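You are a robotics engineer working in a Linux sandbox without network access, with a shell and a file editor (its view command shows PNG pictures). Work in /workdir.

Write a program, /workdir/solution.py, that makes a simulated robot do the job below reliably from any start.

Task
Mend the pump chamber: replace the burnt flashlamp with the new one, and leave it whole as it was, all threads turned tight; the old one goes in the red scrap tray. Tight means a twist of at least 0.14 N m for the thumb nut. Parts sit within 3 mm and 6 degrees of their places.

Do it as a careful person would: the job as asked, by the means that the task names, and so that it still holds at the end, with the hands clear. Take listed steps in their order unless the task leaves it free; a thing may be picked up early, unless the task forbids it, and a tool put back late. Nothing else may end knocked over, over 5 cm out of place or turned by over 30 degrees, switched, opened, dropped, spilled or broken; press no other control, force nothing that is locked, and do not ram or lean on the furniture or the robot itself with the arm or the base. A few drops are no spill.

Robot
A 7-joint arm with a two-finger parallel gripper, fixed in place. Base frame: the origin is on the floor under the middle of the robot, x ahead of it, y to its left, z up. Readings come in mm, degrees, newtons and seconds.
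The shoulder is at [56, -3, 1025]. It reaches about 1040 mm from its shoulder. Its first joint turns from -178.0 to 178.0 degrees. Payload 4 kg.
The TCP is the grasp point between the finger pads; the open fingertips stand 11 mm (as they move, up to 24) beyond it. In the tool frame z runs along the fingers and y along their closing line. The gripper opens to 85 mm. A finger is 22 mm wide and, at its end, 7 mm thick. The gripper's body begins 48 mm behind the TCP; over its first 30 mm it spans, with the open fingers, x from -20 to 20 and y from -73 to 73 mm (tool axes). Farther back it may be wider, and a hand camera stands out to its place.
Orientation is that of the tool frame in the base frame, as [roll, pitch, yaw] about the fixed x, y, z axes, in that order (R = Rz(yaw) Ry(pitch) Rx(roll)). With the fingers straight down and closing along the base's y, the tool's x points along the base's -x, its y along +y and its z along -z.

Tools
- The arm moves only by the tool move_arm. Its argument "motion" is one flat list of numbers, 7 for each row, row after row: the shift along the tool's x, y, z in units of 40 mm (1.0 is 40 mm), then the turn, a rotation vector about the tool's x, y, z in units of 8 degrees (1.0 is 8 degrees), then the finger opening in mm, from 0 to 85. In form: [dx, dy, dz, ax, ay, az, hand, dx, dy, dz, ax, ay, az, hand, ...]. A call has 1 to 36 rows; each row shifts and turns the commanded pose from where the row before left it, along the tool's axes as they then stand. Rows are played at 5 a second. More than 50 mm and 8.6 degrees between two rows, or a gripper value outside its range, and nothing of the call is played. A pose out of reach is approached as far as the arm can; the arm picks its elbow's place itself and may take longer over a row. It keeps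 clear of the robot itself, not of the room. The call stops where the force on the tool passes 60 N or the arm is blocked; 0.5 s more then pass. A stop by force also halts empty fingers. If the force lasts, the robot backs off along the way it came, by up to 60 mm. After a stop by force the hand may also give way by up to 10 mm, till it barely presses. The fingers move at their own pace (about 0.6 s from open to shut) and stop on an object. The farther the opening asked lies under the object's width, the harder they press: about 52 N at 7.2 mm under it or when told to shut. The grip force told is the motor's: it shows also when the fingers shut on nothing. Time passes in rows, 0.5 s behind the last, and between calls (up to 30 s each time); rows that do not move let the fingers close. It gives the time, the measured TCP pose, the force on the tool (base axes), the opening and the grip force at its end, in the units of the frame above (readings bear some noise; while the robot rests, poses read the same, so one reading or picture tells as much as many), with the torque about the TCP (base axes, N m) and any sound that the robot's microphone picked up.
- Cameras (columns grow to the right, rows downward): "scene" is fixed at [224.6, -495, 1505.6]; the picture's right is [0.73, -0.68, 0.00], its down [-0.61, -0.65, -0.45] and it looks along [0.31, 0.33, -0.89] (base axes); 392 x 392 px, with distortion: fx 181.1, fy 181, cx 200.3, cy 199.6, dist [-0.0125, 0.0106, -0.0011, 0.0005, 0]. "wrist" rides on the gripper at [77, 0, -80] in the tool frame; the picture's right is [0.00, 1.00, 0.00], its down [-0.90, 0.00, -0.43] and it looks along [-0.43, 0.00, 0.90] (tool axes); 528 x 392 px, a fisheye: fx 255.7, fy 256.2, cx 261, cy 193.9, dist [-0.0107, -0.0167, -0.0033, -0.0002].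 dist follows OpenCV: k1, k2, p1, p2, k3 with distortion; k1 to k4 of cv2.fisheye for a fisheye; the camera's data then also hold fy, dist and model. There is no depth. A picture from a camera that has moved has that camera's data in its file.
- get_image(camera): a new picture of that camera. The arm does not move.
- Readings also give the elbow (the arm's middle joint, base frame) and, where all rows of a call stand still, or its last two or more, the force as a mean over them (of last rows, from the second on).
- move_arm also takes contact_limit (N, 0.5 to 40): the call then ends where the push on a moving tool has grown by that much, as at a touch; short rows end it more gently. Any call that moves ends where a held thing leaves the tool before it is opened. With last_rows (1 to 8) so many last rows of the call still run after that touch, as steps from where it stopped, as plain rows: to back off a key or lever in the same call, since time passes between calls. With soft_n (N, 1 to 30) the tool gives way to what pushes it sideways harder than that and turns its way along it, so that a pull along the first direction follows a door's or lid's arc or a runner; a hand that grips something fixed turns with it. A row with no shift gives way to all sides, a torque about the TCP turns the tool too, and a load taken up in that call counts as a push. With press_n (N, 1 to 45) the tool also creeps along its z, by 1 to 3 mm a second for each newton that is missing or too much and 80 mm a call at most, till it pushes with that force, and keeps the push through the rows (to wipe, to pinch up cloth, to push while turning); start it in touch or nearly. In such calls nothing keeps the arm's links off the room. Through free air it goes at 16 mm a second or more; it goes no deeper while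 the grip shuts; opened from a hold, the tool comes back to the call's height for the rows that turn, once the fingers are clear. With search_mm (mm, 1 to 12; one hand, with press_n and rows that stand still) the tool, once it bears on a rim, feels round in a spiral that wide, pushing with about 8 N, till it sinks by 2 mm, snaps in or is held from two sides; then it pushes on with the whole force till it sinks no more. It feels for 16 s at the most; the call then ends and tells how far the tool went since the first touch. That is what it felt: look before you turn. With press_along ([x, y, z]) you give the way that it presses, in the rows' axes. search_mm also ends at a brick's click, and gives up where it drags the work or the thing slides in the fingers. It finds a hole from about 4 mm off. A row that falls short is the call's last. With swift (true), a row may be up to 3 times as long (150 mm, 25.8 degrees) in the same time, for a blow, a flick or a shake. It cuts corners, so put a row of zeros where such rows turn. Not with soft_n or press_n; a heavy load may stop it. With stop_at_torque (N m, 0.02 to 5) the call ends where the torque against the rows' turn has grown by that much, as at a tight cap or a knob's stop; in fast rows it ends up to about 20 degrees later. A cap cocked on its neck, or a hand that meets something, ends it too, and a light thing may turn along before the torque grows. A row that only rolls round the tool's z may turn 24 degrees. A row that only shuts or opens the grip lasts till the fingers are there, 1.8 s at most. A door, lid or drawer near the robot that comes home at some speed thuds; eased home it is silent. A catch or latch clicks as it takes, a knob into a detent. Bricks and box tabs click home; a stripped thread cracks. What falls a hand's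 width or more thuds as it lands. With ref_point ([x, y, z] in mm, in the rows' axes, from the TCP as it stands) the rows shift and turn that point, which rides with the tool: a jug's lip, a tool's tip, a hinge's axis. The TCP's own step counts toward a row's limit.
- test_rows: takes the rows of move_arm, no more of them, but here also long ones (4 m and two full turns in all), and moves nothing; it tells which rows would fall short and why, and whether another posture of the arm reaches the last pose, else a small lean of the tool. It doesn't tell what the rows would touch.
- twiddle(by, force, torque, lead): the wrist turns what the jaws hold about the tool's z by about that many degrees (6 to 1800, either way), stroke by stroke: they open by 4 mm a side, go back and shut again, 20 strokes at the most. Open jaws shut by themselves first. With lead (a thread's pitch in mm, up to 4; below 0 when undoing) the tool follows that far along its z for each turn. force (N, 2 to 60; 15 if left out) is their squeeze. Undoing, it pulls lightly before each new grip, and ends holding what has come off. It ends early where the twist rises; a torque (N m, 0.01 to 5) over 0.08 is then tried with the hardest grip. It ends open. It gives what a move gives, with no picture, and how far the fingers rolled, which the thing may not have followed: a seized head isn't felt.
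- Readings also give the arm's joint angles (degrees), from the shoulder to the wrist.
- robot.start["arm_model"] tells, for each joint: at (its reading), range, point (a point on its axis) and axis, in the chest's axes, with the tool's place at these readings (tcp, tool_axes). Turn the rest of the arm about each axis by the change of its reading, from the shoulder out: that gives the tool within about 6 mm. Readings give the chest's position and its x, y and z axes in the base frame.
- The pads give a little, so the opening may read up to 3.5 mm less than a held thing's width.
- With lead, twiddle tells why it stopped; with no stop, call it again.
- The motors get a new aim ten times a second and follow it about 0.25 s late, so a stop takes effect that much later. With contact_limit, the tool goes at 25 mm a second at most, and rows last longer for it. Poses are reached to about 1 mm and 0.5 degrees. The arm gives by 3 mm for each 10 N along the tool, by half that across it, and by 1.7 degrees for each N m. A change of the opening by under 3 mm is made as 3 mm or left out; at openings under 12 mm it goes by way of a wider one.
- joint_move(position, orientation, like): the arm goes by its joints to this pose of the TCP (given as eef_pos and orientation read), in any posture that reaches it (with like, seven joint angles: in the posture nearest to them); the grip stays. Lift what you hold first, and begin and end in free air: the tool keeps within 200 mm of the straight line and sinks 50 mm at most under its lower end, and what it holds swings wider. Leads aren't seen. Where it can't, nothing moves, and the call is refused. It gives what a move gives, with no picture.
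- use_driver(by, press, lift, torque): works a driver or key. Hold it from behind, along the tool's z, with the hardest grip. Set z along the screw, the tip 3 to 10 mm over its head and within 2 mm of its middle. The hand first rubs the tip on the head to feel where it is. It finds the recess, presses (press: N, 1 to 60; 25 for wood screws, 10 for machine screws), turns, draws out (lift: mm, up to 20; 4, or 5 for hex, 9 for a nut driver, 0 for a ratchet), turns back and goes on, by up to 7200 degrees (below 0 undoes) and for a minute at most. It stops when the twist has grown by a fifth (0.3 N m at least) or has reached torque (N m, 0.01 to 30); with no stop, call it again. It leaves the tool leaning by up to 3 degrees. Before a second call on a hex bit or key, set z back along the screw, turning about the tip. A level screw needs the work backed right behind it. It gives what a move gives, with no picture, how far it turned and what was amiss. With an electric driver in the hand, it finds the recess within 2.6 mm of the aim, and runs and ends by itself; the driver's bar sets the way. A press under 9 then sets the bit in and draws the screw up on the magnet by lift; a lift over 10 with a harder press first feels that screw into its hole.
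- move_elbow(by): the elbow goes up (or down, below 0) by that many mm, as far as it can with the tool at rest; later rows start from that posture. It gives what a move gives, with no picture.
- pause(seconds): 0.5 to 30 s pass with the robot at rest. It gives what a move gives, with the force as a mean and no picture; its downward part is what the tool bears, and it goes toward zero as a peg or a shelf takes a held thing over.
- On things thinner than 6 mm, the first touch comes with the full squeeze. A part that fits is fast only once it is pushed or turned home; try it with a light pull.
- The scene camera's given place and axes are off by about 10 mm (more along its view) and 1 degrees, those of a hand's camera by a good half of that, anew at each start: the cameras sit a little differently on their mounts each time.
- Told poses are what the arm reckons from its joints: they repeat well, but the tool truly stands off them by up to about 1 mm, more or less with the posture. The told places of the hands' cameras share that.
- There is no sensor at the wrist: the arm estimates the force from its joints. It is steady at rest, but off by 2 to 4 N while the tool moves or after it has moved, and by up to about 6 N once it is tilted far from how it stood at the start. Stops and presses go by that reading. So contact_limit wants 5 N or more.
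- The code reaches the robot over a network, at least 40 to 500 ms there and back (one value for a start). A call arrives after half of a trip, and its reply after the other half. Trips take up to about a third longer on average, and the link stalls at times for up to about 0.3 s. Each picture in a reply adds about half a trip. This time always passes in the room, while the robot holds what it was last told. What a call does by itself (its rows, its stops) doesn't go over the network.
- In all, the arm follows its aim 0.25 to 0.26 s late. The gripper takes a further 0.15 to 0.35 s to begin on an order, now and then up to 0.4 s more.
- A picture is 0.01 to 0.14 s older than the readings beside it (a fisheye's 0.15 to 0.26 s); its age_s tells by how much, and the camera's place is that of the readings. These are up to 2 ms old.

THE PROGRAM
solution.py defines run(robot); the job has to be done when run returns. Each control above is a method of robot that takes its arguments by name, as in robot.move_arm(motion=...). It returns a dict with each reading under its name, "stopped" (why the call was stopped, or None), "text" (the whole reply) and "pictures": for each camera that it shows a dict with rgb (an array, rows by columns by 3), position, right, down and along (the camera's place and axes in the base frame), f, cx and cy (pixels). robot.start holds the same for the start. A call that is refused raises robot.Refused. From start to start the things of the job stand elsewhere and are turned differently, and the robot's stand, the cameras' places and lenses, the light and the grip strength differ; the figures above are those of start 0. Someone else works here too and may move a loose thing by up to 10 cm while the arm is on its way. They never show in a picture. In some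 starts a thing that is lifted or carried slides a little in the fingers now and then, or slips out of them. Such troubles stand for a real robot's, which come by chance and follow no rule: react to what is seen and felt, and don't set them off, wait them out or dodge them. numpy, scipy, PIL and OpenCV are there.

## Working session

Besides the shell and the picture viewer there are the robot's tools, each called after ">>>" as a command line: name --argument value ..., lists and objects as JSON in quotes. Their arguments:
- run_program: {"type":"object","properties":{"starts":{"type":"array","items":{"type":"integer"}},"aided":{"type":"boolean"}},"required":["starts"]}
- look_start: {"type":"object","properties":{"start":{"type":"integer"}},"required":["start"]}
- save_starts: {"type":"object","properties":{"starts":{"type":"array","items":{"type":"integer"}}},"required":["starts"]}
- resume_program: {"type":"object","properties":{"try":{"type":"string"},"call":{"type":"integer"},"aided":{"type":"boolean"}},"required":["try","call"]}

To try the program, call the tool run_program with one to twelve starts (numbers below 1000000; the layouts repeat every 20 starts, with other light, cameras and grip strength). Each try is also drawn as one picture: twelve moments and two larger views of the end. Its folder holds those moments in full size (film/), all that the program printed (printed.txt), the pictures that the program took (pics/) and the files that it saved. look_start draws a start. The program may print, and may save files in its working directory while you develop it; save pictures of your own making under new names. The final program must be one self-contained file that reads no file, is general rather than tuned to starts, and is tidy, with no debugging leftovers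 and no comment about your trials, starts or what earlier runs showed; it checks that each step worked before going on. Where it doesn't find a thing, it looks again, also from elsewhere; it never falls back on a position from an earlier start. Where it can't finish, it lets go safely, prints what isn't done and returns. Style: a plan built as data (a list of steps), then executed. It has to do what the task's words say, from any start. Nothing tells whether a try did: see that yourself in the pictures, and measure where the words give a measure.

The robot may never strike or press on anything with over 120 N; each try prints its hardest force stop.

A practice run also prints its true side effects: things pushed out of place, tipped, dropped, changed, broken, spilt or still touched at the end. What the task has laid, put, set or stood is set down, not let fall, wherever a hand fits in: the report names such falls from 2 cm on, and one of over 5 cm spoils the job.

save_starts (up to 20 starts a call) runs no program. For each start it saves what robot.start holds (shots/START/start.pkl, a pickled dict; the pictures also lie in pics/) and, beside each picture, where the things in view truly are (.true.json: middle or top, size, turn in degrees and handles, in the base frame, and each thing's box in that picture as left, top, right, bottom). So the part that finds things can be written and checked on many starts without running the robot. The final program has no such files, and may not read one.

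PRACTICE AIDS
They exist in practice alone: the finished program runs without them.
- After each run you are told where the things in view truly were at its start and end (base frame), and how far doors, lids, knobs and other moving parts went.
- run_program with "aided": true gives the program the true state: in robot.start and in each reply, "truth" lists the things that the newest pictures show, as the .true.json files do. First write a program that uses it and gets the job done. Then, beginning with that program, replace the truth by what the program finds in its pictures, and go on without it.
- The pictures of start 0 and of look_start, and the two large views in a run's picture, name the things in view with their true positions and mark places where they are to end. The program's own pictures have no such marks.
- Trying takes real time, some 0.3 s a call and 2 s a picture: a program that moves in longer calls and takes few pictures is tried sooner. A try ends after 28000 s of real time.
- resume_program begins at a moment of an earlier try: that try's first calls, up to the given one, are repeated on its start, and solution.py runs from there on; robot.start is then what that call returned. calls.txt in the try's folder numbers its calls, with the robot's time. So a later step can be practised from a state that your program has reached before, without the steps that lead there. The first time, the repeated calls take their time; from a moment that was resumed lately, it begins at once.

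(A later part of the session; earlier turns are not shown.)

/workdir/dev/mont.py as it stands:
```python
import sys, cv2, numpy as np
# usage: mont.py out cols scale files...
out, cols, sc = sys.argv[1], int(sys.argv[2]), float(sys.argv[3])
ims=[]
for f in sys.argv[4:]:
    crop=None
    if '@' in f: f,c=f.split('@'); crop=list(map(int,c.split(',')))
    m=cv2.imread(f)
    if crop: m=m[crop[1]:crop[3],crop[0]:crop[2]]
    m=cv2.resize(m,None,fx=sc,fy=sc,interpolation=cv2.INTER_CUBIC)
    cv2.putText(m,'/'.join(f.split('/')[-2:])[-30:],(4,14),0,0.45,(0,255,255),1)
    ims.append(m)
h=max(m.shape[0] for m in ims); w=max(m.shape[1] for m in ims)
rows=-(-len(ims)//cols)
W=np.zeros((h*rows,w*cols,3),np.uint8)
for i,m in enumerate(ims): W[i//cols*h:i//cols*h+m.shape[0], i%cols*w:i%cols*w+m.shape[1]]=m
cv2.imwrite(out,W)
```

View /workdir/m.png

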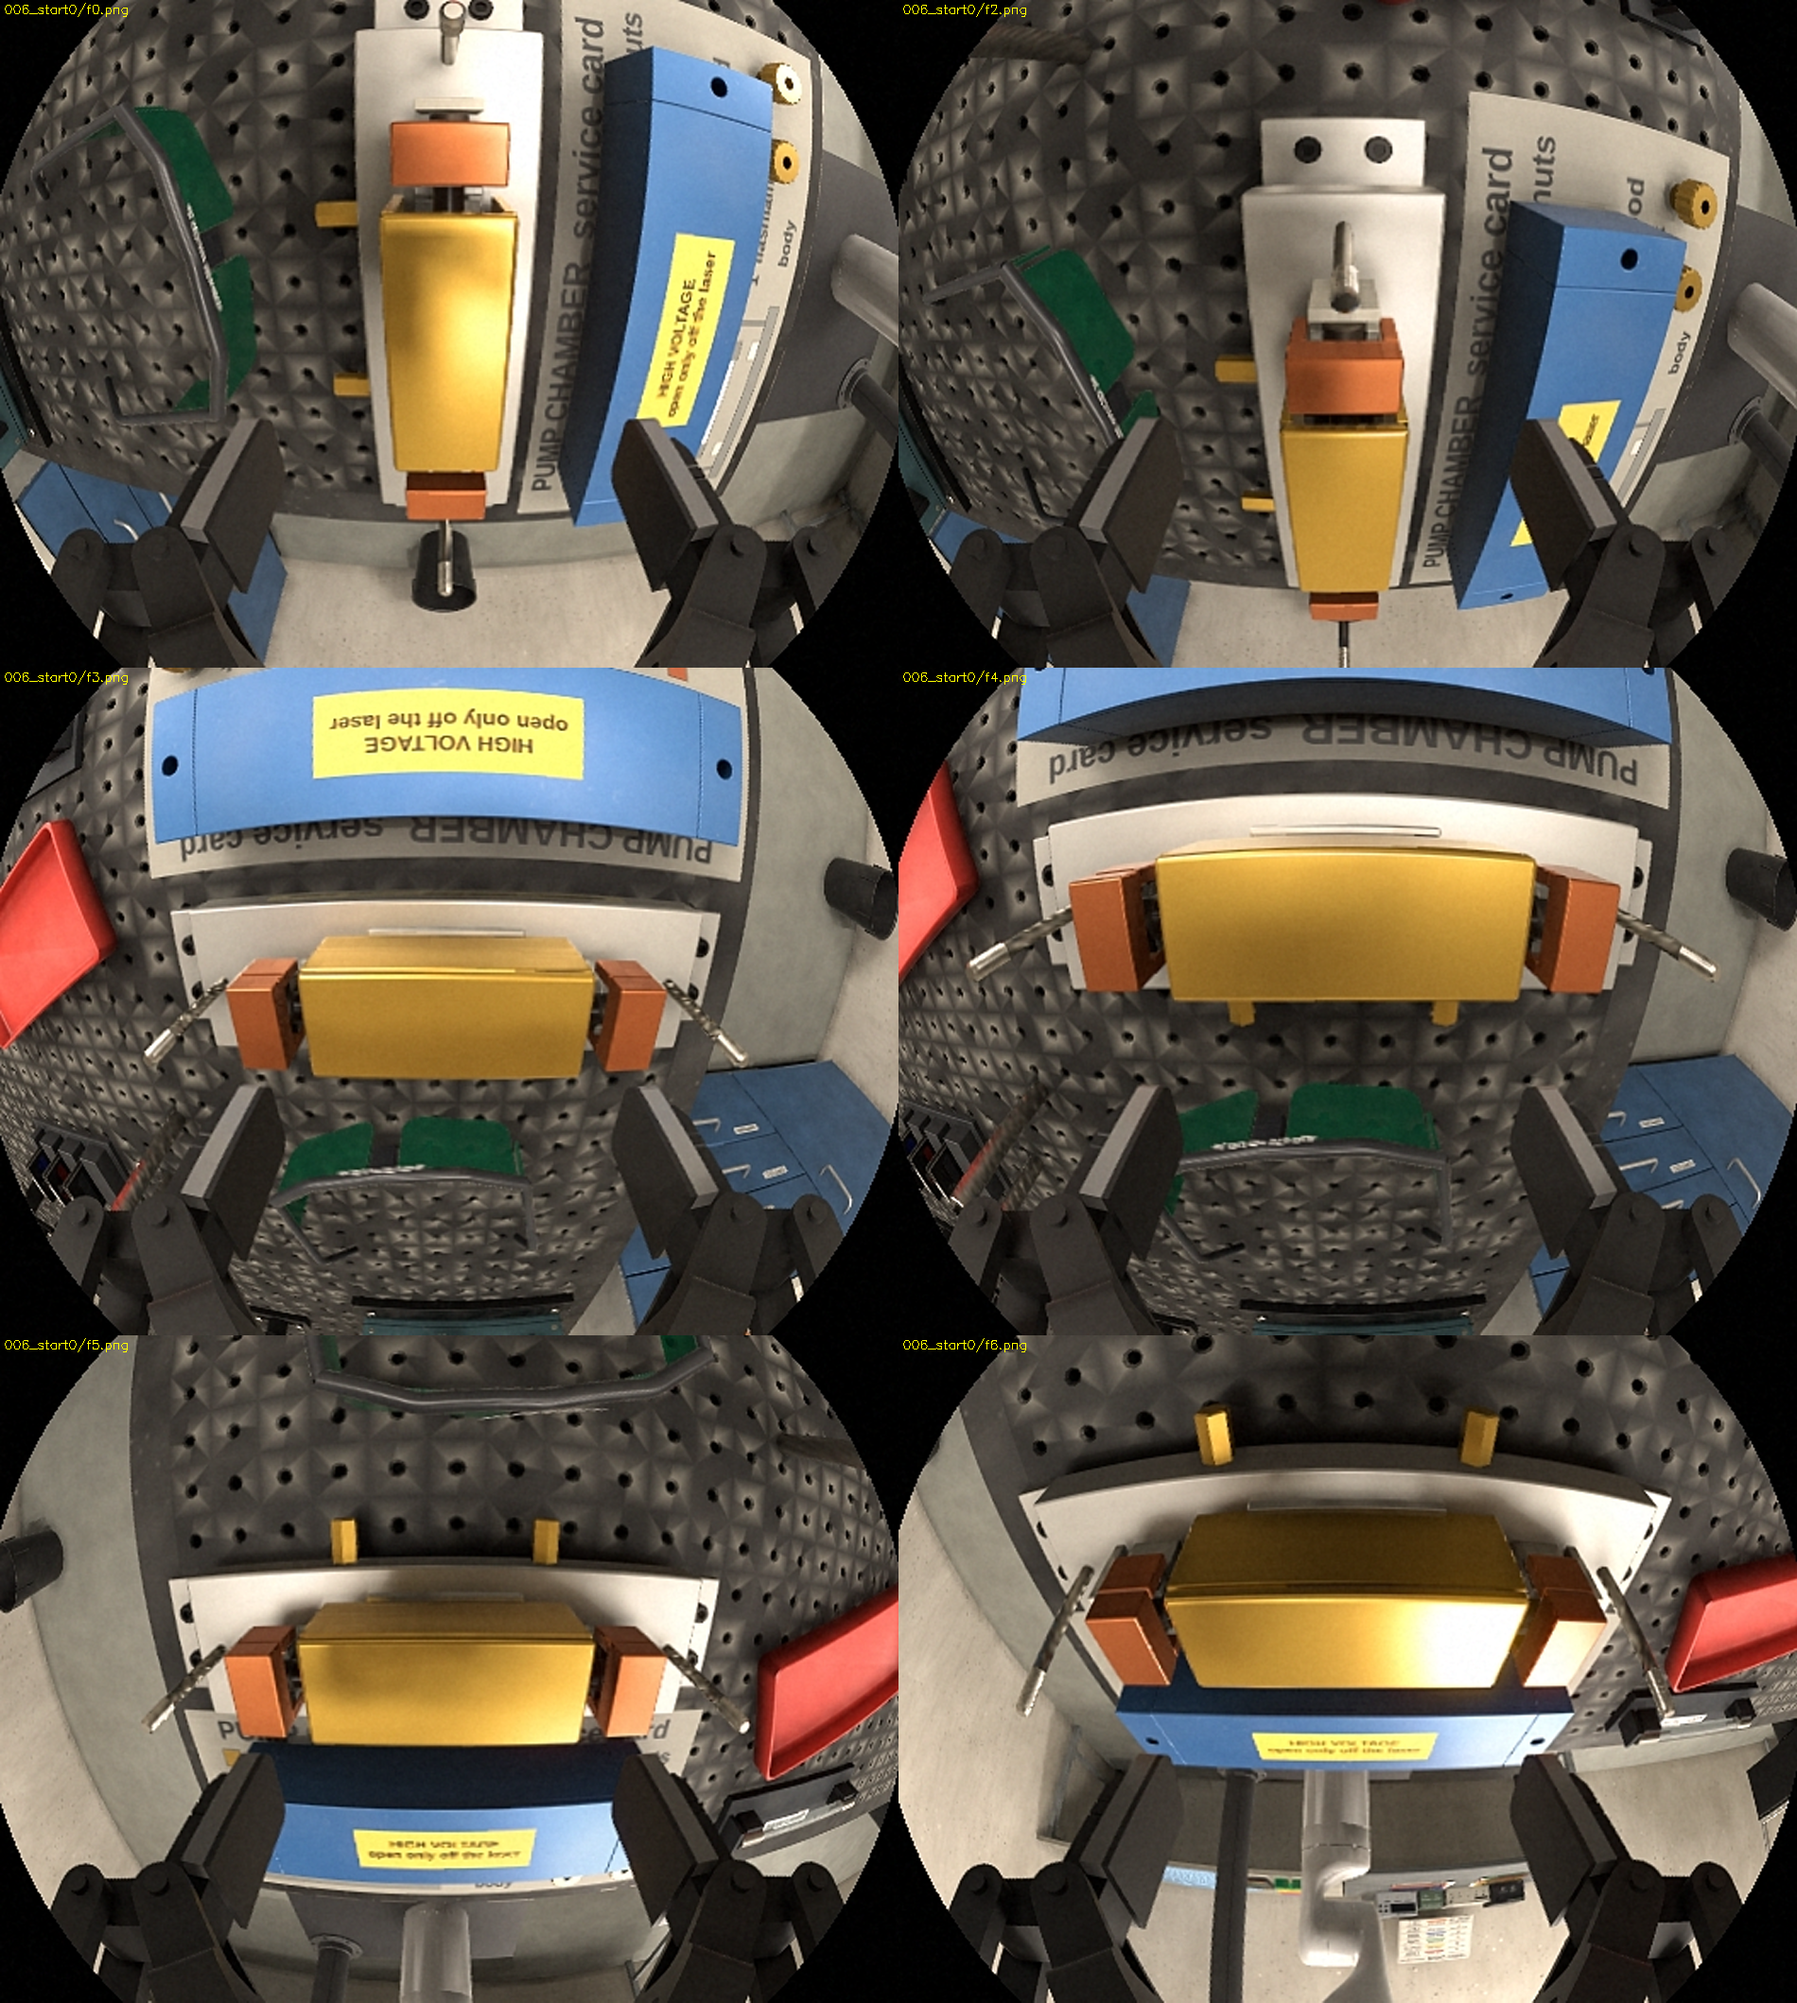

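View /workdir/m2.png

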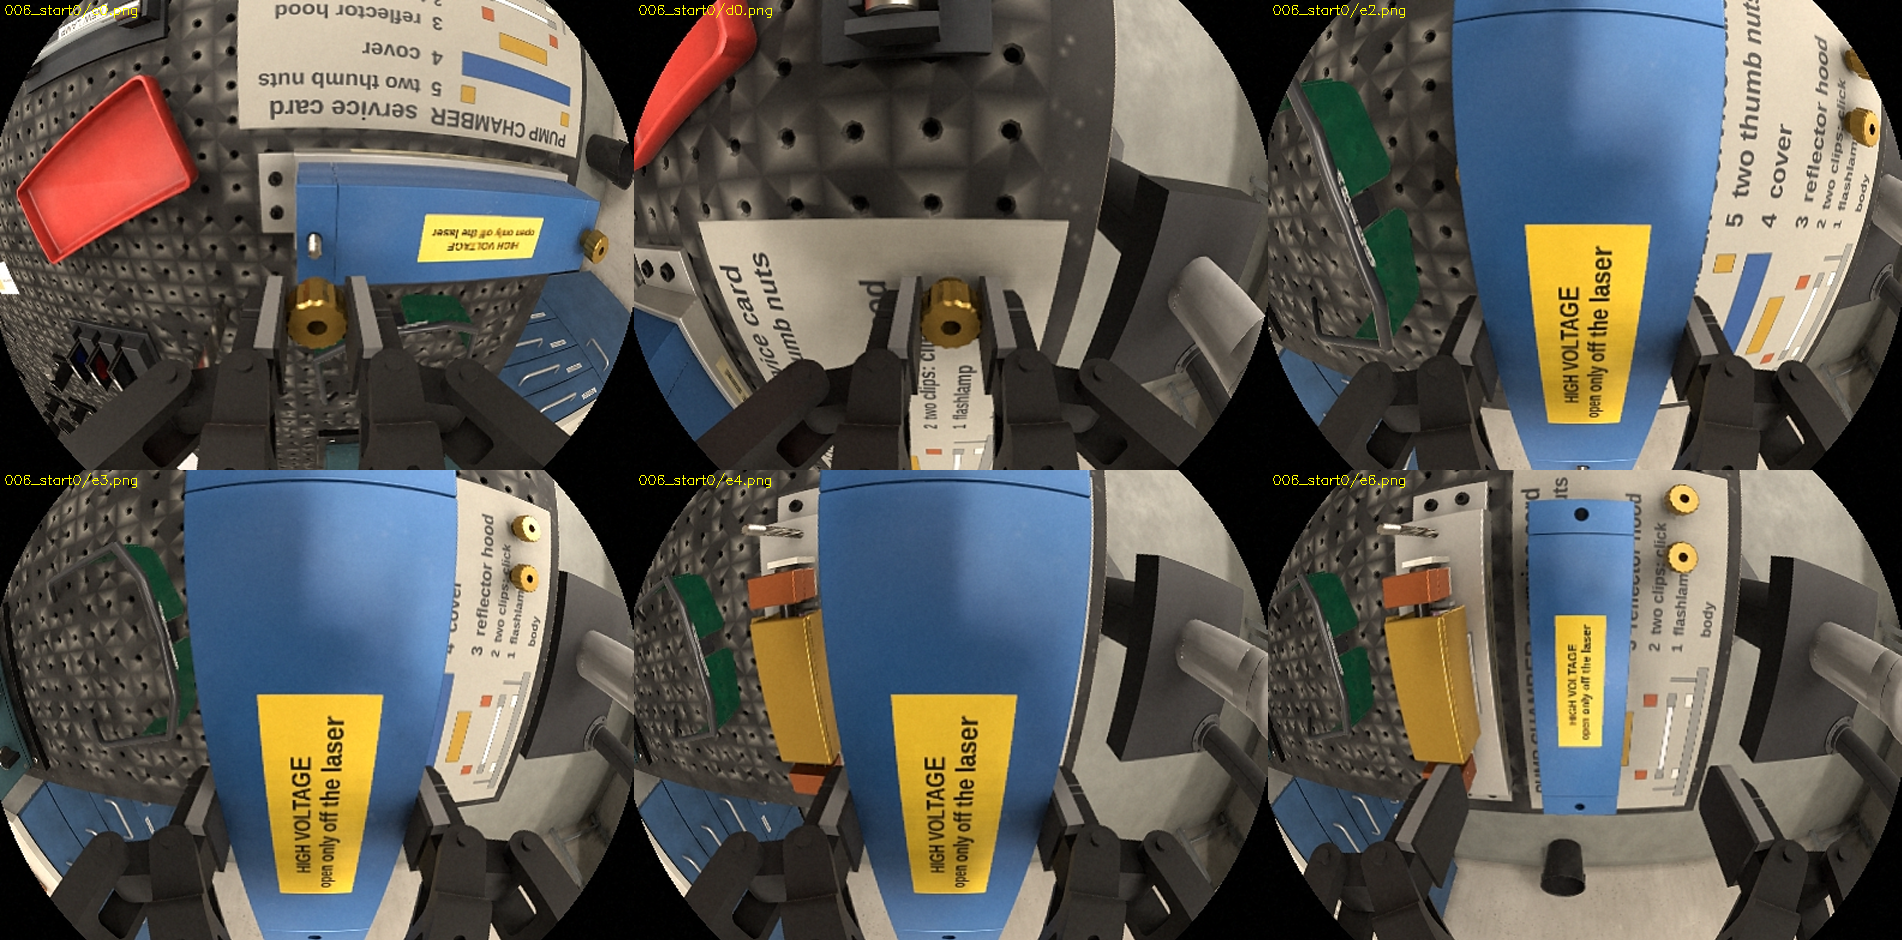

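```bash
cd /workdir; tail -3 runs/006_start0/calls.txt; cat > dev/base.py <<'EOF'
import numpy as np, cv2, json, pickle
from scipy.spatial.transform import Rotation as Rot

def rot_of(rpy): return Rot.from_euler('xyz', rpy, degrees=True).as_matrix()
def down(yaw=0.0, tilt=(0, 0, 0)):
    return Rot.from_euler('z', yaw, degrees=True).as_matrix() @ np.diag([-1.0, 1.0, -1.0]) @ Rot.from_rotvec(tilt, degrees=True).as_matrix()

class Arm:
    def __init__(s, robot):
        s.r = robot; s.last = robot.start; s.hand = float(min(85, robot.start['grip_width'])); s.n = 0
    @property
    def p(s): return np.array(s.last['eef_pos'], float)
    @property
    def R(s): return rot_of(s.last['orientation'])
    def take(s, rep, tag=''):
        s.last = rep
        if tag:
            print(tag, rep['clock'], rep['eef_pos'], rep['orientation'], 'F', rep['contact_force'], 'T', rep['torque'], 'w', rep['grip_width'], rep['grasp_force'], (rep['stopped'] or '')[:70])
        extra = [l[:200] for l in rep['text'].split('\n') if not l.startswith(('clock','eef_pos','orientation','contact_force','torque:','grip_width','grasp_force','joint angles','elbow','chest','joints allow','mean force','stopped'))]
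        if extra: print('    ', extra)
        return rep
    @property
    def roll(s):
        p, R = s.p, s.R
        psi = np.degrees(np.arctan2(-R[0, 1], R[1, 1]))
        az = np.degrees(np.arctan2(p[1], p[0] - 56))
        return psi + 360 * np.round((s.last['joint angles'][6] + 180 + az - psi) / 360)
    def rows(s, p, a1, T1, hand, step=40.0, turn=8.0):
        p0, R0, a0 = s.p, s.R, s.roll
        T0 = Rot.from_matrix(down(a0).T @ R0).as_rotvec(degrees=True); T1 = np.array(T1, float)
        n = int(max(1, np.ceil(np.linalg.norm(p - p0) / step), np.ceil(np.hypot(a1 - a0, np.linalg.norm(T1 - T0)) / turn)))
        out = []; Ri = R0
        for i in range(1, n + 1):
            Rn = down(a0 + (a1 - a0) * i / n, T0 + (T1 - T0) * i / n)
            out.append(list(Ri.T @ (p - p0) / n / 40) + list(np.degrees(Rot.from_matrix(Ri.T @ Rn).as_rotvec()) / 8) + [hand])
            Ri = Rn
        return out
    def play(s, rows, tag='', **kw):
        for i in range(0, len(rows), 36):
            rep = s.take(s.r.move_arm(motion=[float(v) for r in rows[i:i+36] for v in r], **kw), tag)
            if rep['stopped']: break
        return rep
    def go(s, p, roll=None, tilt=(0, 0, 0), hand=None, step=40.0, turn=8.0, still=1, tag='', **kw):
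        if hand is not None: s.hand = hand
        roll = s.roll if roll is None else roll
        return s.play(s.rows(np.array(p, float), roll, tilt, s.hand, step, turn) + [[0]*6+[s.hand]]*still, tag, **kw)
    def grip(s, hand, n=1, tag='grip'):
        s.hand = hand
        return s.play([[0]*6+[hand]]*n, tag)
    def snap(s, name, cam='wrist'):
        rep = s.r.get_image(camera=cam)
        pic = rep['pictures'][cam]
        rep = dict(rep); rep['arm'] = {k: v for k, v in s.last.items() if k != 'pictures'}
        pickle.dump(rep, open(name + '.pkl', 'wb'))
        cv2.imwrite(name + '.png', pic['rgb'][:, :, ::-1])
        return rep
def tr(rep, *names):
    for t in rep['truth']:
        if any(n in t['name'] for n in names): print('      ', ' '.join(str(v) for k, v in t.items() if k != 'size'))
EOF
cat > dev/e4.py <<'EOF'
def run(robot):
    a = Arm(robot)
    # convergence of small corrections
    for i in range(4): a.go([560, -10, 1020], 90, hand=60, tag='conv')
    a.go([560, -10, 969], 90, step=10, contact_limit=10, tag='hood')
    a.grip(30); tr(a.snap('g0'), 'hood')
    a.go([560, -10, 1050], 90, step=5, tag='up'); tr(a.snap('g1'), 'hood')
    a.go([400, 55, 1050], 90); a.go([400, 55, 960], 90)
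    a.go([400, 55, 935], 90, step=2, contact_limit=6, tag='set'); tr(a.snap('g2'), 'hood')
    a.grip(60); a.go([400, 55, 1050], 90)
    a.go([560, -10, 1010], 90, hand=85); a.snap('h0')
    a.go([560, -30, 995], 180); a.snap('h1')
    a.go([560, -10, 1020], 90)
    for k, (y, py) in enumerate([(-75, -45), (55, -15)]):
        a.go([560, y, 1020], 90, hand=50)
        a.go([560, y, 975], 90, step=10, contact_limit=10, tag='clip')
        a.grip(20); tr(a.snap('i%d' % k), 'clip')
        for j in range(8): a.go([560, y, 977 + 2 * j], 90, step=1, tag='pull')
        a.go([560, y, 1030], 90, step=10); tr(a.snap('j%d' % k), 'clip', 'burnt')
        a.go([400, py, 1030], 90); a.go([400, py, 950], 90)
        a.go([400, py, 925], 90, step=2, contact_limit=6, tag='set'); tr(a.snap('k%d' % k), 'clip')
        a.grip(50); a.go([400, py, 1030], 90)
    a.go([560, -10, 1010], 90, hand=85); a.snap('l0')
    a.go([560, -50, 990], 90, hand=85); a.snap('l1')
    a.go([560, -10, 1020], 90)
    a.go([560, -40, 1000], 180); a.snap('l2')
    a.go([560, -60, 1010], 180, tilt=(0, 30, 0)); a.snap('l3')
    a.go([560, -10, 1020], 90)
EOF
cat dev/base.py dev/e4.py > solution.py
```

```text
61 516.8 s move_arm
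62 517.1 s get_image
63 520.9 s move_arm
```

>>> resume_program --try "runs/006_start0" --call 57 --aided true

```text
start 0: the program ran to its end; ended at 630 s after 70 calls; force stops 0; side effects: none; picture: runs/007_start0/film.png
truly, at the start (base frame, mm): new flashlamp middle [416.0, -298.0, 926.0], turned -89.0 degrees; chamber cover middle [560.0, -10.0, 950.0], turned -90.0 degrees; thumb nut middle [560.0, 89.0, 984.0], turned -90.0 degrees; thumb nut middle [560.0, -109.0, 984.0], turned -90.0 degrees; red scrap tray top [541.0, -300.0, 904.0], turned -69.0 degrees; lamp rest middle [416.0, -298.0, 914.0], turned -89.0 degrees; scrap tray middle [541.0, -300.0, 911.0], turned -69.0 degrees
truly, at the end (base frame, mm): new flashlamp middle [416.0, -298.0, 926.0], turned -89.0 degrees; reflector hood middle [400.0, 55.0, 921.0], turned -90.0 degrees; chamber cover middle [470.0, -11.0, 925.0], turned -92.0 degrees; contact clip middle [400.0, -16.0, 915.0], turned -90.0 degrees; thumb nut middle [401.0, -90.0, 911.0], turned 104.0 degrees; contact clip middle [400.0, -45.0, 915.0], turned -90.0 degrees; thumb nut middle [399.0, -130.0, 911.0], turned 105.0 degrees; burnt flashlamp middle [560.0, -10.0, 950.0], turned -90.0 degrees; red scrap tray top [541.0, -300.0, 904.0], turned -69.0 degrees; laser safety glasses middle [722.0, -30.0, 925.0], turned -80.0 degrees; long steel post middle [670.0, -190.0, 952.0], turned -90.0 degrees; short steel post middle [740.0, -230.0, 940.0], turned -90.0 degrees; scrap tray middle [541.0, -300.0, 911.0], turned -69.0 degrees; lamp rest middle [416.0, -298.0, 914.0], turned -89.0 degrees; laser power knob middle [914.0, -10.0, 955.0], turned to 135.0 degrees (shut 0.0, open 270.0);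 laser switch middle [914.0, 70.0, 960.0], turned to 0.0 degrees (shut 0.0, open 90.0)
truly, parts that move: laser power knob turns from 0 (shut) to 270 (open) degrees: 135 at the start, 135 to 135 on the way, 135 at the end; laser switch turns from 0 (shut) to 90 (open) degrees: 0 at the start, 0 to 0 on the way, 0 at the end
-1.6] T [0.05, -0.07, -0.13] w 32.0 51.3 
       contact clip [560.0, 55.0, 954.0] -90.0 0 [940.0, 968.0]
       contact clip [559.0, -75.0, 1008.0] -90.0 1 [994.0, 1022.0]
       burnt flashlamp [560.0, -10.0, 950.0] -90.0 0 [944.0, 956.0]
set 579.2 [400.6, -45.1, 937.1] [-180.0, 0.0, -90.3] F [-1.5, -1.4, 2.0] T [0.07, -0.23, 0.11] w 32.0 52.2 stopped in row 9: the force on the tool changed by as much as was aske
       contact clip [560.0, 55.0, 954.0] -90.0 0 [940.0, 968.0]
       contact clip [400.0, -45.0, 915.0] -90.0 1 [901.0, 929.0]
grip 581.1 [400.6, -45.1, 937.1] [-180.0, 0.0, -90.3] F [-1.3, -1.5, 1.5] T [0.08, -0.25, 0.13] w 50.1 0.0 
clip 587.5 [560.3, 54.8, 975.3] [180.0, -0.1, -89.9] F [-1.7, 0.1, 0.4] T [-0.01, -0.28, -0.04] w 50.1 0.0 
grip 589.1 [560.5, 54.8, 975.7] [180.0, -0.1, -90.4] F [-1.6, -0.2, -0.5] T [0.05, -0.36, -0.06] w 32.0 51.9 
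       contact clip [560.0, 55.0, 954.0] -90.0 0 [940.0, 968.0]
       contact clip [400.0, -45.0, 915.0] -90.0 0 [901.0, 929.0]
pull 591.0 [560.5, 54.8, 975.7] [180.0, 0.1, -90.3] F [0.3, -0.9, -3.6] T [-0.12, -0.54, -0.26] w 32.0 51.8 
pull 592.8 [560.0, 56.1, 979.6] [-179.8, 0.1, -89.2] F [1.7, -0.4, -0.6] T [-0.06, -0.25, -0.04] w 32.0 52.0 
     ['heard: pop']
pull 594.2 [559.8, 54.5, 981.3] [179.9, 0.2, -90.2] F [3.2, 0.6, -0.9] T [-0.09, -0.14, -0.03] w 32.0 52.1 
pull 595.6 [560.1, 54.6, 982.9] [179.7, -0.2, -90.3] F [1.2, -0.1, -2.4] T [-0.15, -0.26, 0.03] w 32.0 51.9 
pull 597.2 [559.8, 55.4, 984.4] [-179.7, 0.0, -89.9] F [1.1, 0.0, -2.4] T [-0.16, -0.35, 0.0] w 32.0 51.8 
pull 598.8 [559.6, 55.3, 987.5] [179.5, 0.1, -89.8] F [0.2, 0.2, -2.9] T [0.03, 0.0, 0.02] w 32.0 51.4 
pull 600.2 [559.9, 54.8, 989.8] [-179.8, 0.1, -89.9] F [0.2, -1.1, -2.1] T [0.22, -0.02, 0.03] w 32.0 51.7 
pull 601.6 [560.2, 54.7, 990.0] [179.9, -0.3, -90.4] F [-1.8, -0.6, -2.4] T [0.07, -0.36, 0.07] w 32.0 51.4 
       contact clip [559.0, 55.0, 1009.0] -90.0 0 [995.0, 1023.0]
       contact clip [400.0, -45.0, 915.0] -90.0 0 [901.0, 929.0]
       burnt flashlamp [560.0, -10.0, 950.0] -90.0 0 [944.0, 956.0]
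set 610.6 [399.8, -15.7, 936.6] [179.9, 0.0, -89.9] F [-1.0, -0.1, 0.6] T [0.05, -0.09, 0.0] w 32.0 51.6 stopped in row 9: the force on the tool changed by as much as was aske
       contact clip [400.0, -16.0, 915.0] -90.0 0 [901.0, 929.0]
       contact clip [400.0, -45.0, 915.0] -90.0 0 [901.0, 929.0]
grip 612.4 [399.9, -15.8, 936.7] [179.9, 0.0, -89.9] F [-0.9, -0.3, 0.5] T [0.03, -0.09, -0.01] w 50.1 0.1
```

```bash
cd /workdir; R=$(ls -d runs/* | tail -1); cut -c1-220 $R/printed.txt;  python3 dev/mont.py m.png 2 1.7 $R/h0.png $R/h1.png $R/l0.png $R/l1.png $R/l2.png $R/l3.png; python3 dev/mont.py m2.png 3 1.2 $R/g0.png $R/g1.png $R/g2.png $R/i0.png $R/j0.png $R/k1.png
```

```text
conv 517.7 [559.5, -10.5, 1019.2] [-179.9, -0.2, -90.1] F [-1.8, -0.1, -1.0] T [0.06, -0.28, -0.02] w 60.5 0.1 
conv 518.9 [560.0, -10.0, 1020.4] [179.7, 0.2, -90.0] F [-1.8, -0.7, -0.6] T [0.13, -0.27, -0.01] w 60.5 0.0 
conv 520.1 [560.0, -9.8, 1020.4] [-179.9, -0.2, -90.0] F [-1.1, 1.3, 0.3] T [-0.17, -0.17, -0.05] w 60.5 0.1 
conv 521.3 [560.2, -9.9, 1019.3] [-179.9, -0.2, -90.0] F [-1.0, 0.9, 0.5] T [-0.08, -0.23, -0.05] w 60.5 0.1 
hood 524.4 [560.1, -9.5, 969.5] [179.7, 0.1, -90.0] F [-0.6, 0.7, -0.8] T [-0.05, -0.19, -0.12] w 60.5 0.0 
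grip 526.0 [559.6, -10.0, 969.8] [-180.0, 0.4, -90.0] F [0.6, 0.2, -0.9] T [0.02, -0.16, -0.01] w 40.0 46.4 
       reflector hood [559.0, -10.0, 946.0] -90.0 0 [926.0, 966.0]
up 530.9 [560.3, -10.1, 1049.8] [179.7, 0.0, -90.0] F [-1.5, -0.4, -3.4] T [-0.07, -0.17, -0.07] w 40.0 46.3 
       reflector hood [560.0, -10.0, 1026.0] -90.0 1 [1005.0, 1046.0]
set 538.0 [400.1, 55.1, 944.7] [-179.9, 0.2, -90.0] F [-2.3, -0.5, 0.2] T [0.19, -0.36, 0.12] w 40.0 45.6 stopped in row 11: the force on the tool changed by as much as was ask
       reflector hood [400.0, 55.0, 921.0] -90.0 0 [901.0, 941.0]
grip 540.0 [400.0, 55.2, 944.7] [-179.9, 0.2, -90.0] F [-2.2, 0.3, -0.7] T [0.03, -0.3, 0.05] w 60.1 0.0 
clip 555.6 [560.0, -74.8, 975.4] [180.0, 0.0, -89.9] F [-1.2, -1.8, 0.6] T [0.25, -0.3, -0.05] w 50.4 0.1 
grip 557.2 [560.3, -74.8, 975.8] [-179.9, 0.0, -89.9] F [-0.4, -1.8, 1.4] T [0.25, -0.29, -0.05] w 32.0 51.9 
       contact clip [560.0, 55.0, 954.0] -90.0 0 [940.0, 968.0]
       contact clip [560.0, -75.0, 954.0] -90.0 0 [940.0, 968.0]
pull 559.0 [560.3, -74.8, 975.8] [-179.9, 0.0, -89.9] F [-0.7, -1.9, -1.4] T [0.27, -0.32, -0.02] w 32.0 52.0 
pull 560.9 [560.3, -74.8, 975.8] [-179.9, 0.0, -89.9] F [-0.9, -1.9, -10.1] T [0.26, -0.34, -0.05] w 32.0 51.7 
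pull 563.1 [560.1, -74.6, 984.9] [179.6, -0.1, -89.9] F [0.7, -1.0, -1.8] T [0.14, 0.28, -0.04] w 32.0 51.8 
     ['heard: pop']
pull 564.5 [560.0, -75.4, 983.3] [180.0, 0.1, -90.2] F [0.1, -2.8, -0.8] T [0.34, -0.01, 0.0] w 32.0 51.5 
pull 566.0 [560.0, -75.1, 985.2] [180.0, 0.2, -90.2] F [-1.1, -0.9, -1.0] T [0.03, -0.13, -0.11] w 32.0 51.5 
pull 567.5 [560.0, -74.8, 986.8] [-179.9, -0.2, -89.9] F [2.7, -2.1, -4.0] T [0.09, 0.15, -0.11] w 32.0 51.6 
pull 569.1 [559.6, -74.4, 988.4] [180.0, -0.2, -89.9] F [-0.2, -1.1, -3.7] T [0.05, 0.05, -0.07] w 32.0 51.2 
pull 570.7 [560.5, -75.3, 991.7] [179.7, 0.1, -89.8] F [-0.7, -0.3, -1.6] T [0.05, -0.07, -0.13] w 32.0 51.3 
       contact clip [560.0, 55.0, 954.0] -90.0 0 [940.0, 968.0]
       contact clip [559.0, -75.0, 1008.0] -90.0 1 [994.0, 1022.0]
       burnt flashlamp [560.0, -10.0, 950.0] -90.0 0 [944.0, 956.0]
set 579.2 [400.6, -45.1, 937.1] [-180.0, 0.0, -90.3] F [-1.5, -1.4, 2.0] T [0.07, -0.23, 0.11] w 32.0 52.2 stopped in row 9: the force on the tool changed by as much as was aske
       contact clip [560.0, 55.0, 954.0] -90.0 0 [940.0, 968.0]
       contact clip [400.0, -45.0, 915.0] -90.0 1 [901.0, 929.0]
grip 581.1 [400.6, -45.1, 937.1] [-180.0, 0.0, -90.3] F [-1.3, -1.5, 1.5] T [0.08, -0.25, 0.13] w 50.1 0.0 
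clip 587.5 [560.3, 54.8, 975.3] [180.0, -0.1, -89.9] F [-1.7, 0.1, 0.4] T [-0.01, -0.28, -0.04] w 50.1 0.0 
grip 589.1 [560.5, 54.8, 975.7] [180.0, -0.1, -90.4] F [-1.6, -0.2, -0.5] T [0.05, -0.36, -0.06] w 32.0 51.9 
       contact clip [560.0, 55.0, 954.0] -90.0 0 [940.0, 968.0]
       contact clip [400.0, -45.0, 915.0] -90.0 0 [901.0, 929.0]
pull 591.0 [560.5, 54.8, 975.7] [180.0, 0.1, -90.3] F [0.3, -0.9, -3.6] T [-0.12, -0.54, -0.26] w 32.0 51.8 
pull 592.8 [560.0, 56.1, 979.6] [-179.8, 0.1, -89.2] F [1.7, -0.4, -0.6] T [-0.06, -0.25, -0.04] w 32.0 52.0 
     ['heard: pop']
pull 594.2 [559.8, 54.5, 981.3] [179.9, 0.2, -90.2] F [3.2, 0.6, -0.9] T [-0.09, -0.14, -0.03] w 32.0 52.1 
pull 595.6 [560.1, 54.6, 982.9] [179.7, -0.2, -90.3] F [1.2, -0.1, -2.4] T [-0.15, -0.26, 0.03] w 32.0 51.9 
pull 597.2 [559.8, 55.4, 984.4] [-179.7, 0.0, -89.9] F [1.1, 0.0, -2.4] T [-0.16, -0.35, 0.0] w 32.0 51.8 
pull 598.8 [559.6, 55.3, 987.5] [179.5, 0.1, -89.8] F [0.2, 0.2, -2.9] T [0.03, 0.0, 0.02] w 32.0 51.4 
pull 600.2 [559.9, 54.8, 989.8] [-179.8, 0.1, -89.9] F [0.2, -1.1, -2.1] T [0.22, -0.02, 0.03] w 32.0 51.7 
pull 601.6 [560.2, 54.7, 990.0] [179.9, -0.3, -90.4] F [-1.8, -0.6, -2.4] T [0.07, -0.36, 0.07] w 32.0 51.4 
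       contact clip [559.0, 55.0, 1009.0] -90.0 0 [995.0, 1023.0]
       contact clip [400.0, -45.0, 915.0] -90.0 0 [901.0, 929.0]
       burnt flashlamp [560.0, -10.0, 950.0] -90.0 0 [944.0, 956.0]
set 610.6 [399.8, -15.7, 936.6] [179.9, 0.0, -89.9] F [-1.0, -0.1, 0.6] T [0.05, -0.09, 0.0] w 32.0 51.6 stopped in row 9: the force on the tool changed by as much as was aske
       contact clip [400.0, -16.0, 915.0] -90.0 0 [901.0, 929.0]
       contact clip [400.0, -45.0, 915.0] -90.0 0 [901.0, 929.0]
grip 612.4 [399.9, -15.8, 936.7] [179.9, 0.0, -89.9] F [-0.9, -0.3, 0.5] T [0.03, -0.09, -0.01] w 50.1 0.1 
```

View /workdir/m.png

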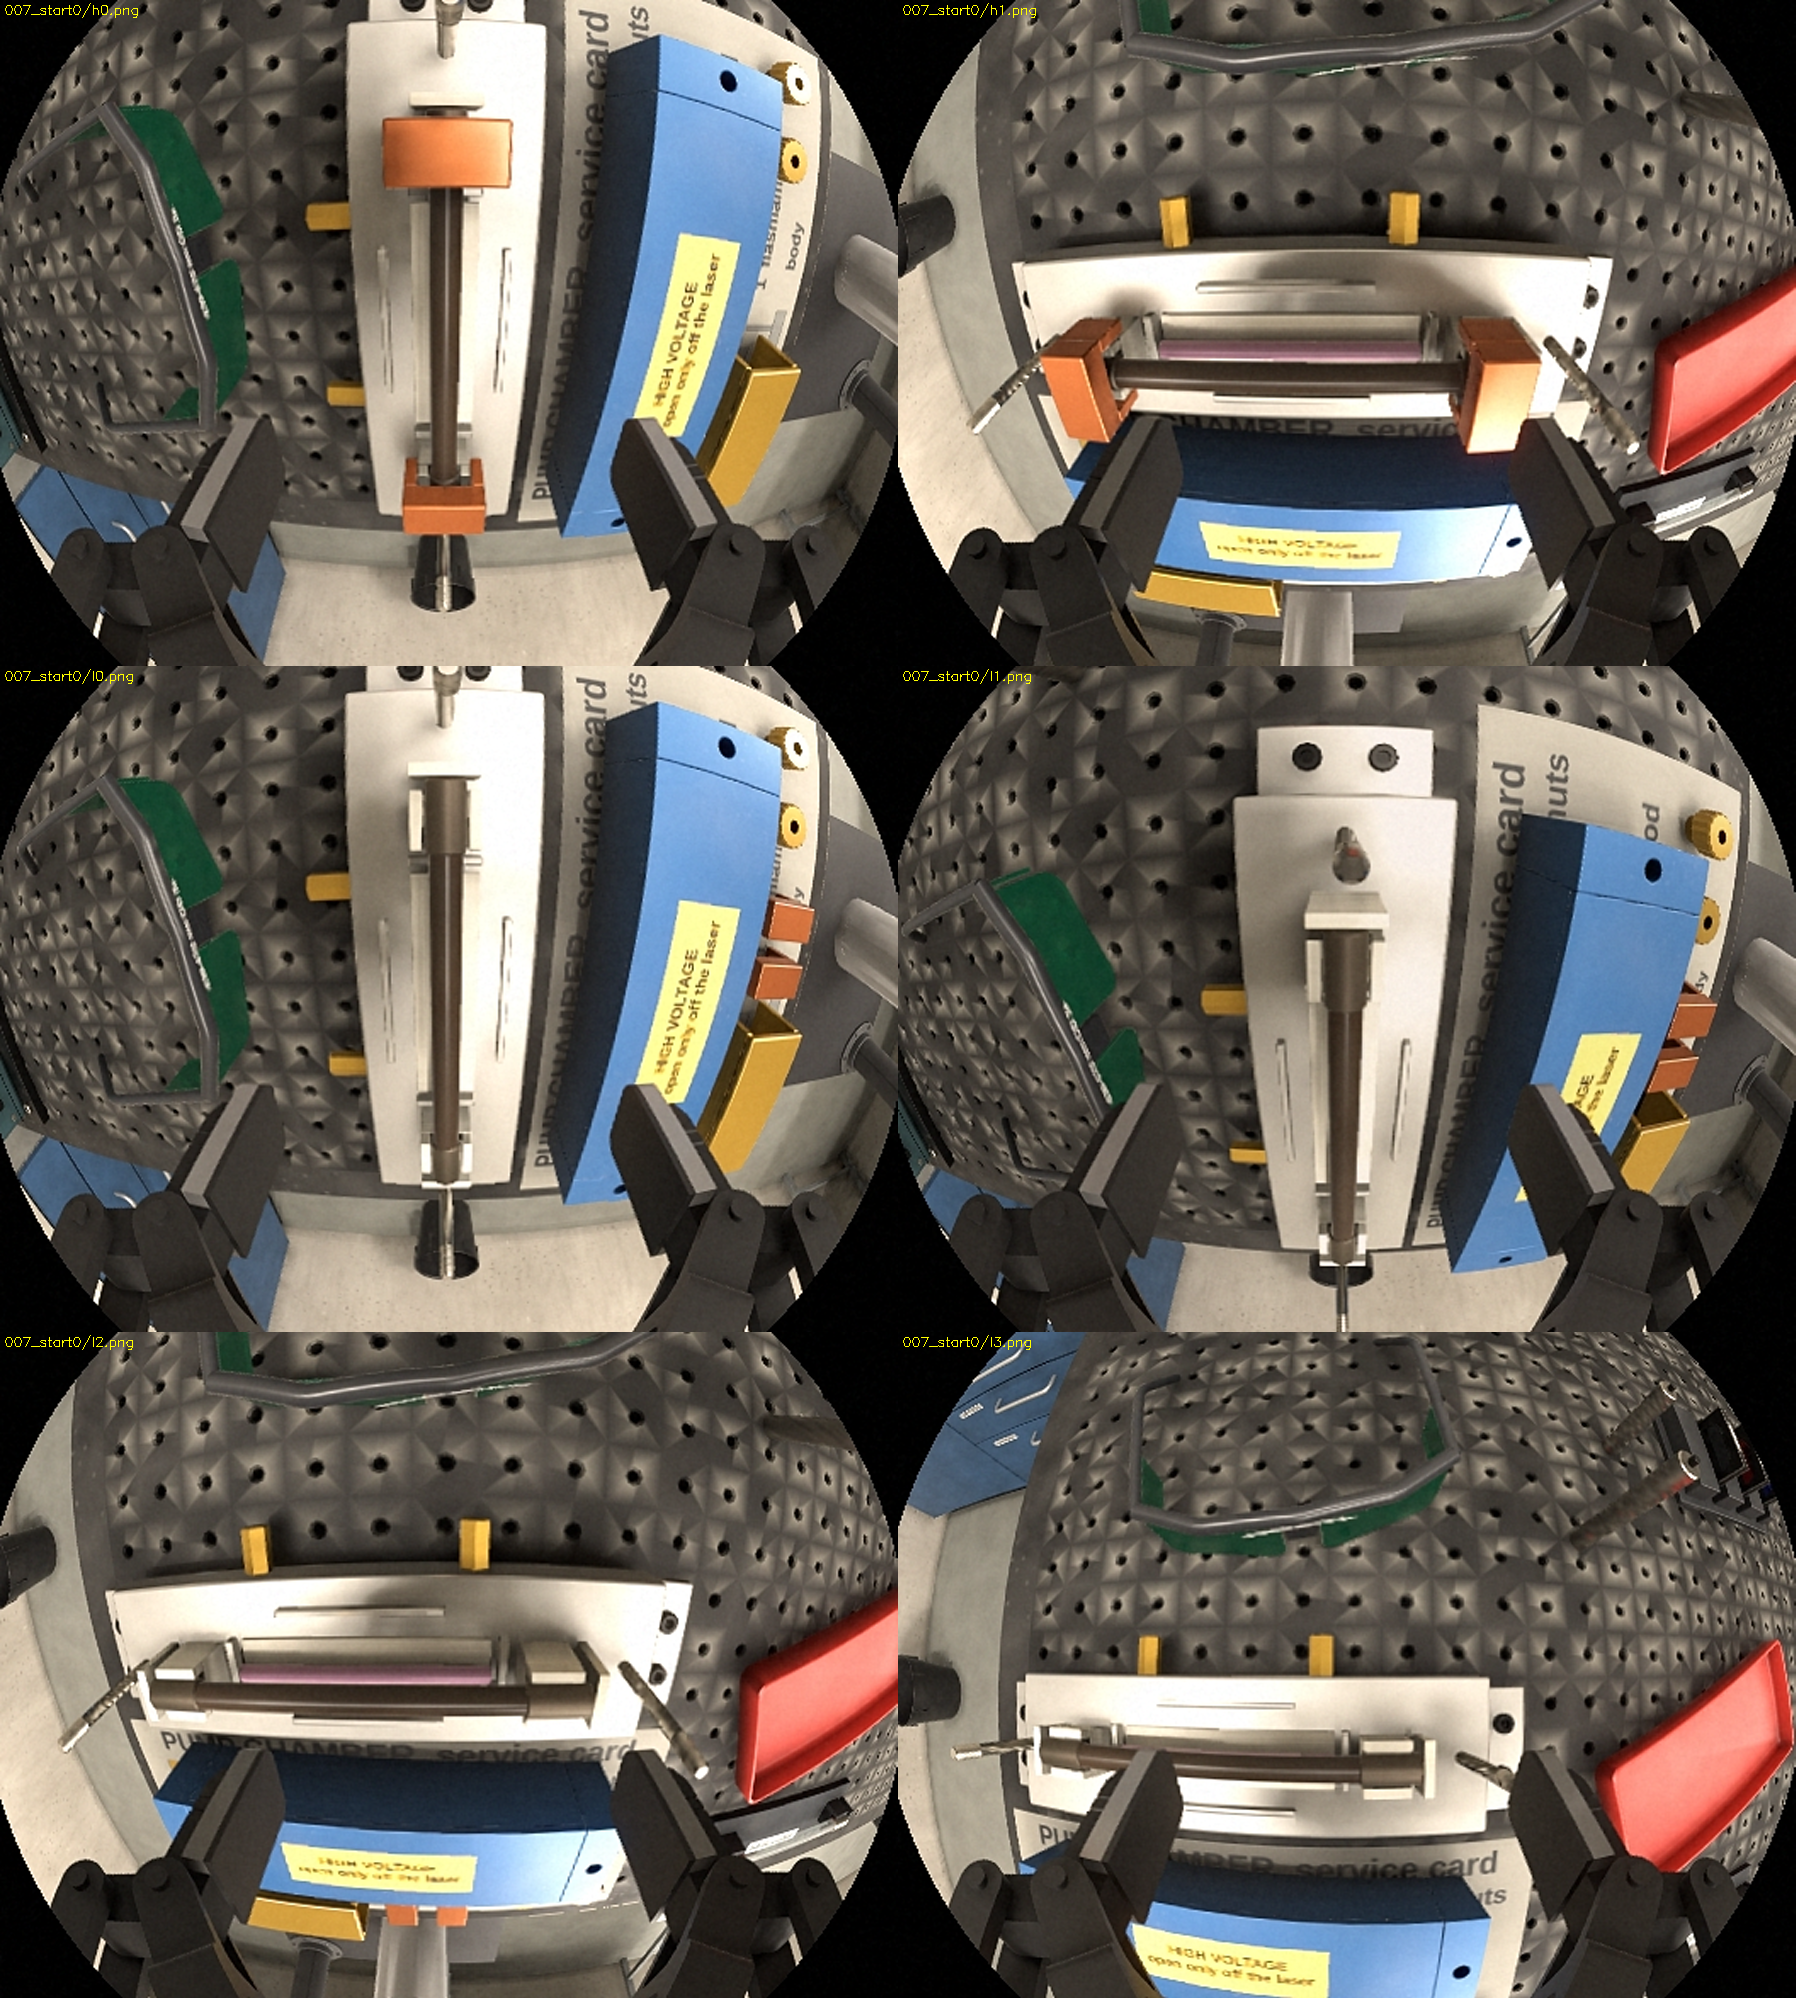

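View /workdir/m2.png

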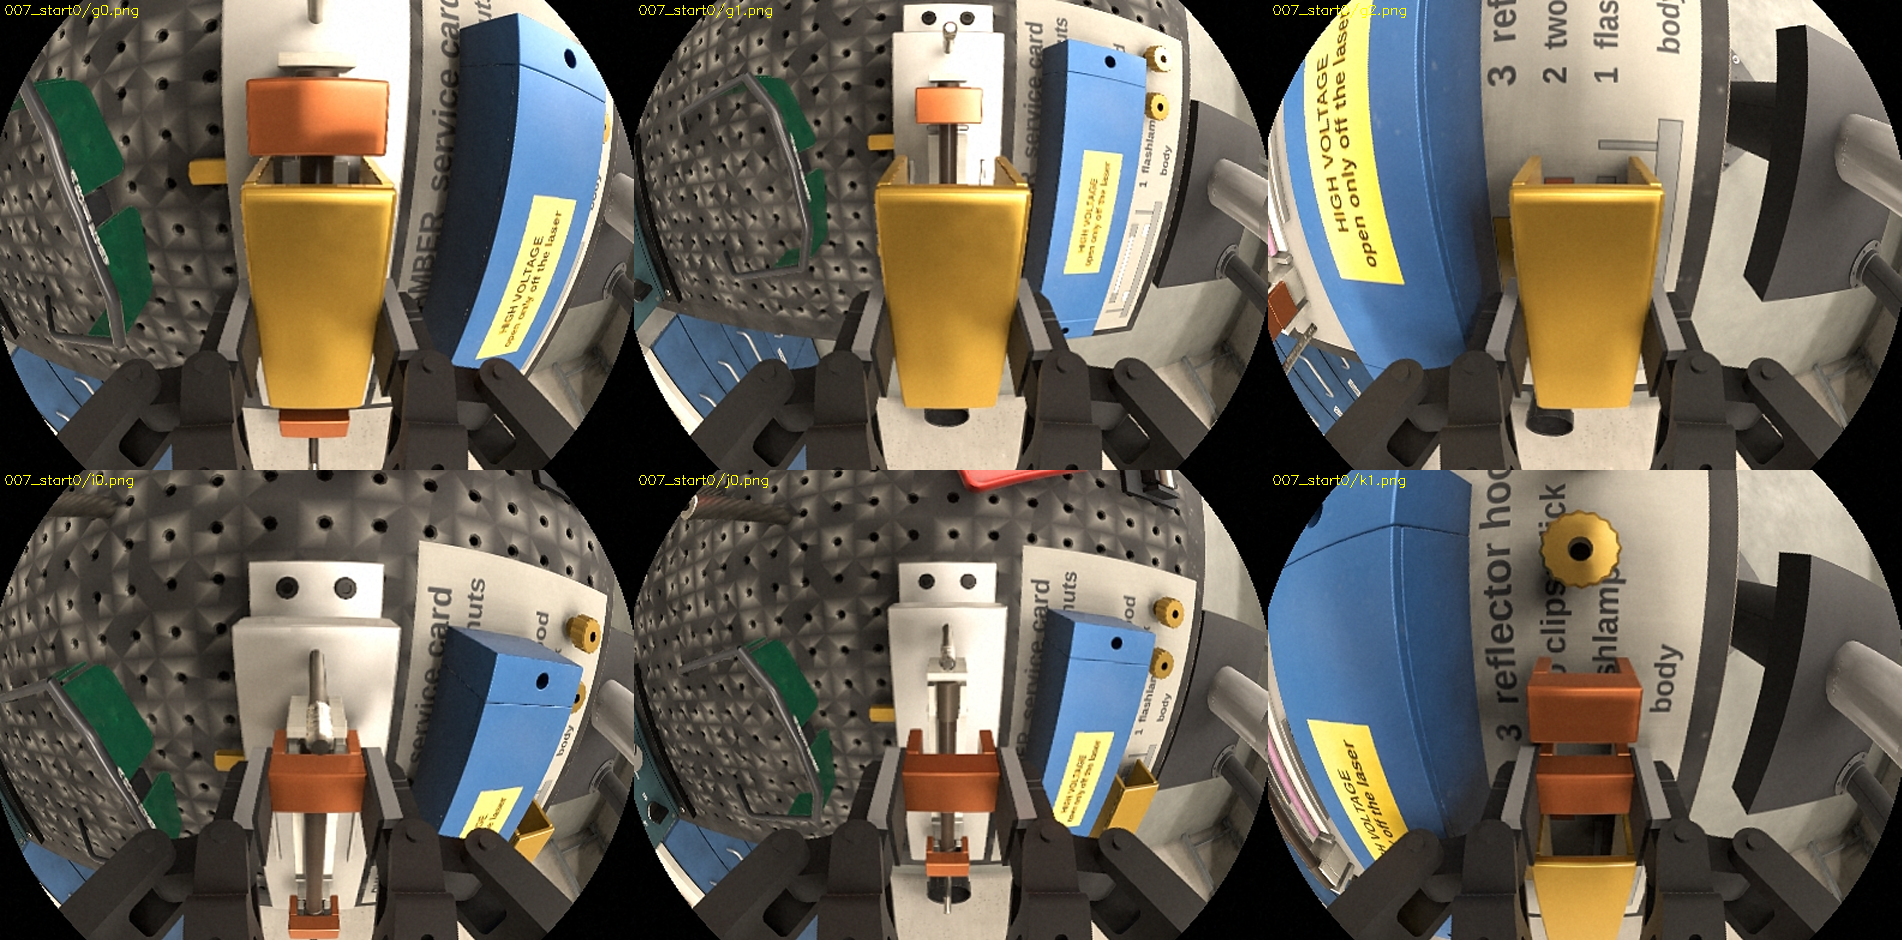

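```bash
cd /workdir; tail -1 runs/007_start0/calls.txt; cat > dev/e5.py <<'EOF'
def run(robot):
    a = Arm(robot)
    a.go([560, -10, 1020], 90, hand=30)
    a.go([560, -10, 970], 90, step=10, contact_limit=10, tag='lamp'); a.snap('m0')
    a.grip(6); tr(a.snap('m1'), 'burnt')
    a.go([560, -10, 1030], 90, step=5, tag='up'); tr(a.snap('m2'), 'burnt')
    a.go([541, -300, 1030], 111); tr(a.snap('m3'), 'burnt')
    a.go([541, -300, 945], 111)
    a.go([541, -300, 920], 111, step=2, contact_limit=6, tag='set'); tr(a.snap('m4'), 'burnt')
    a.grip(30); a.go([541, -300, 1030], 111); tr(a.snap('m5'), 'burnt')
    a.go([560, -10, 1020], 90, hand=85); a.snap('n0')
    a.go([560, -10, 995], 90, hand=85); a.snap('n1')
    a.go([560, 40, 1005], 90, hand=85); a.snap('n1b')
    a.go([560, -10, 1020], 90)
    a.go([540, -10, 1005], 180); a.snap('n2')
    a.go([540, -75, 1005], 180); a.snap('n3')
    a.go([590, -75, 1005], 180); a.snap('n4')
    a.go([540, -75, 1020], 90)
    a.go([416, -298, 1020], 91, hand=85); a.snap('o0')
    a.go([416, -298, 980], 91, hand=30); a.snap('o1')
    a.go([416, -298, 946], 91, step=10, contact_limit=10, tag='new'); a.snap('o2')
    a.grip(6); tr(a.snap('o3'), 'new')
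    a.go([416, -298, 1030], 91, step=5, tag='up'); tr(a.snap('o4'), 'new')
    a.go([560, -10, 1030], 90); tr(a.snap('o5'), 'new')
    a.go([560, -10, 985], 90, tag='over'); tr(a.snap('o6'), 'new')
    a.go([560, -10, 960], 90, step=1, contact_limit=6, tag='in'); tr(a.snap('o7'), 'new')
    a.grip(30); a.go([560, -10, 1020], 90); tr(a.snap('o8'), 'new')
    for k, (y, py) in enumerate([(55, -16), (-75, -45)]):
        a.go([400, py, 1020], 90, hand=45)
        a.go([400, py, 937], 90, step=10, contact_limit=10, tag='clip')
        a.grip(20)
        a.go([400, py, 1020], 90); a.go([560, y, 1020], 90)
        a.go([560, y, 995], 90, tag='over'); tr(a.snap('p%d' % k), 'clip')
        a.go([560, y, 970], 90, step=1, contact_limit=6, tag='touch'); tr(a.snap('q%d' % k), 'clip')
        a.play([[0]*6+[20]]*10, 'press', press_n=15); tr(a.snap('r%d' % k), 'clip')
        a.play([[0]*6+[20]]*10, 'press', press_n=30); tr(a.snap('s%d' % k), 'clip')
        a.play([[0]*6+[20]]*10, 'press', press_n=45); tr(a.snap('t%d' % k), 'clip', 'new')
        a.play([[0]*6+[20]]*10, 'press', press_n=1)
        a.grip(45); a.go([560, y, 1020], 90); tr(a.snap('u%d' % k), 'clip')
EOF
cat dev/base.py dev/e5.py > solution.py
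```

```text
127 629.6 s move_arm
```

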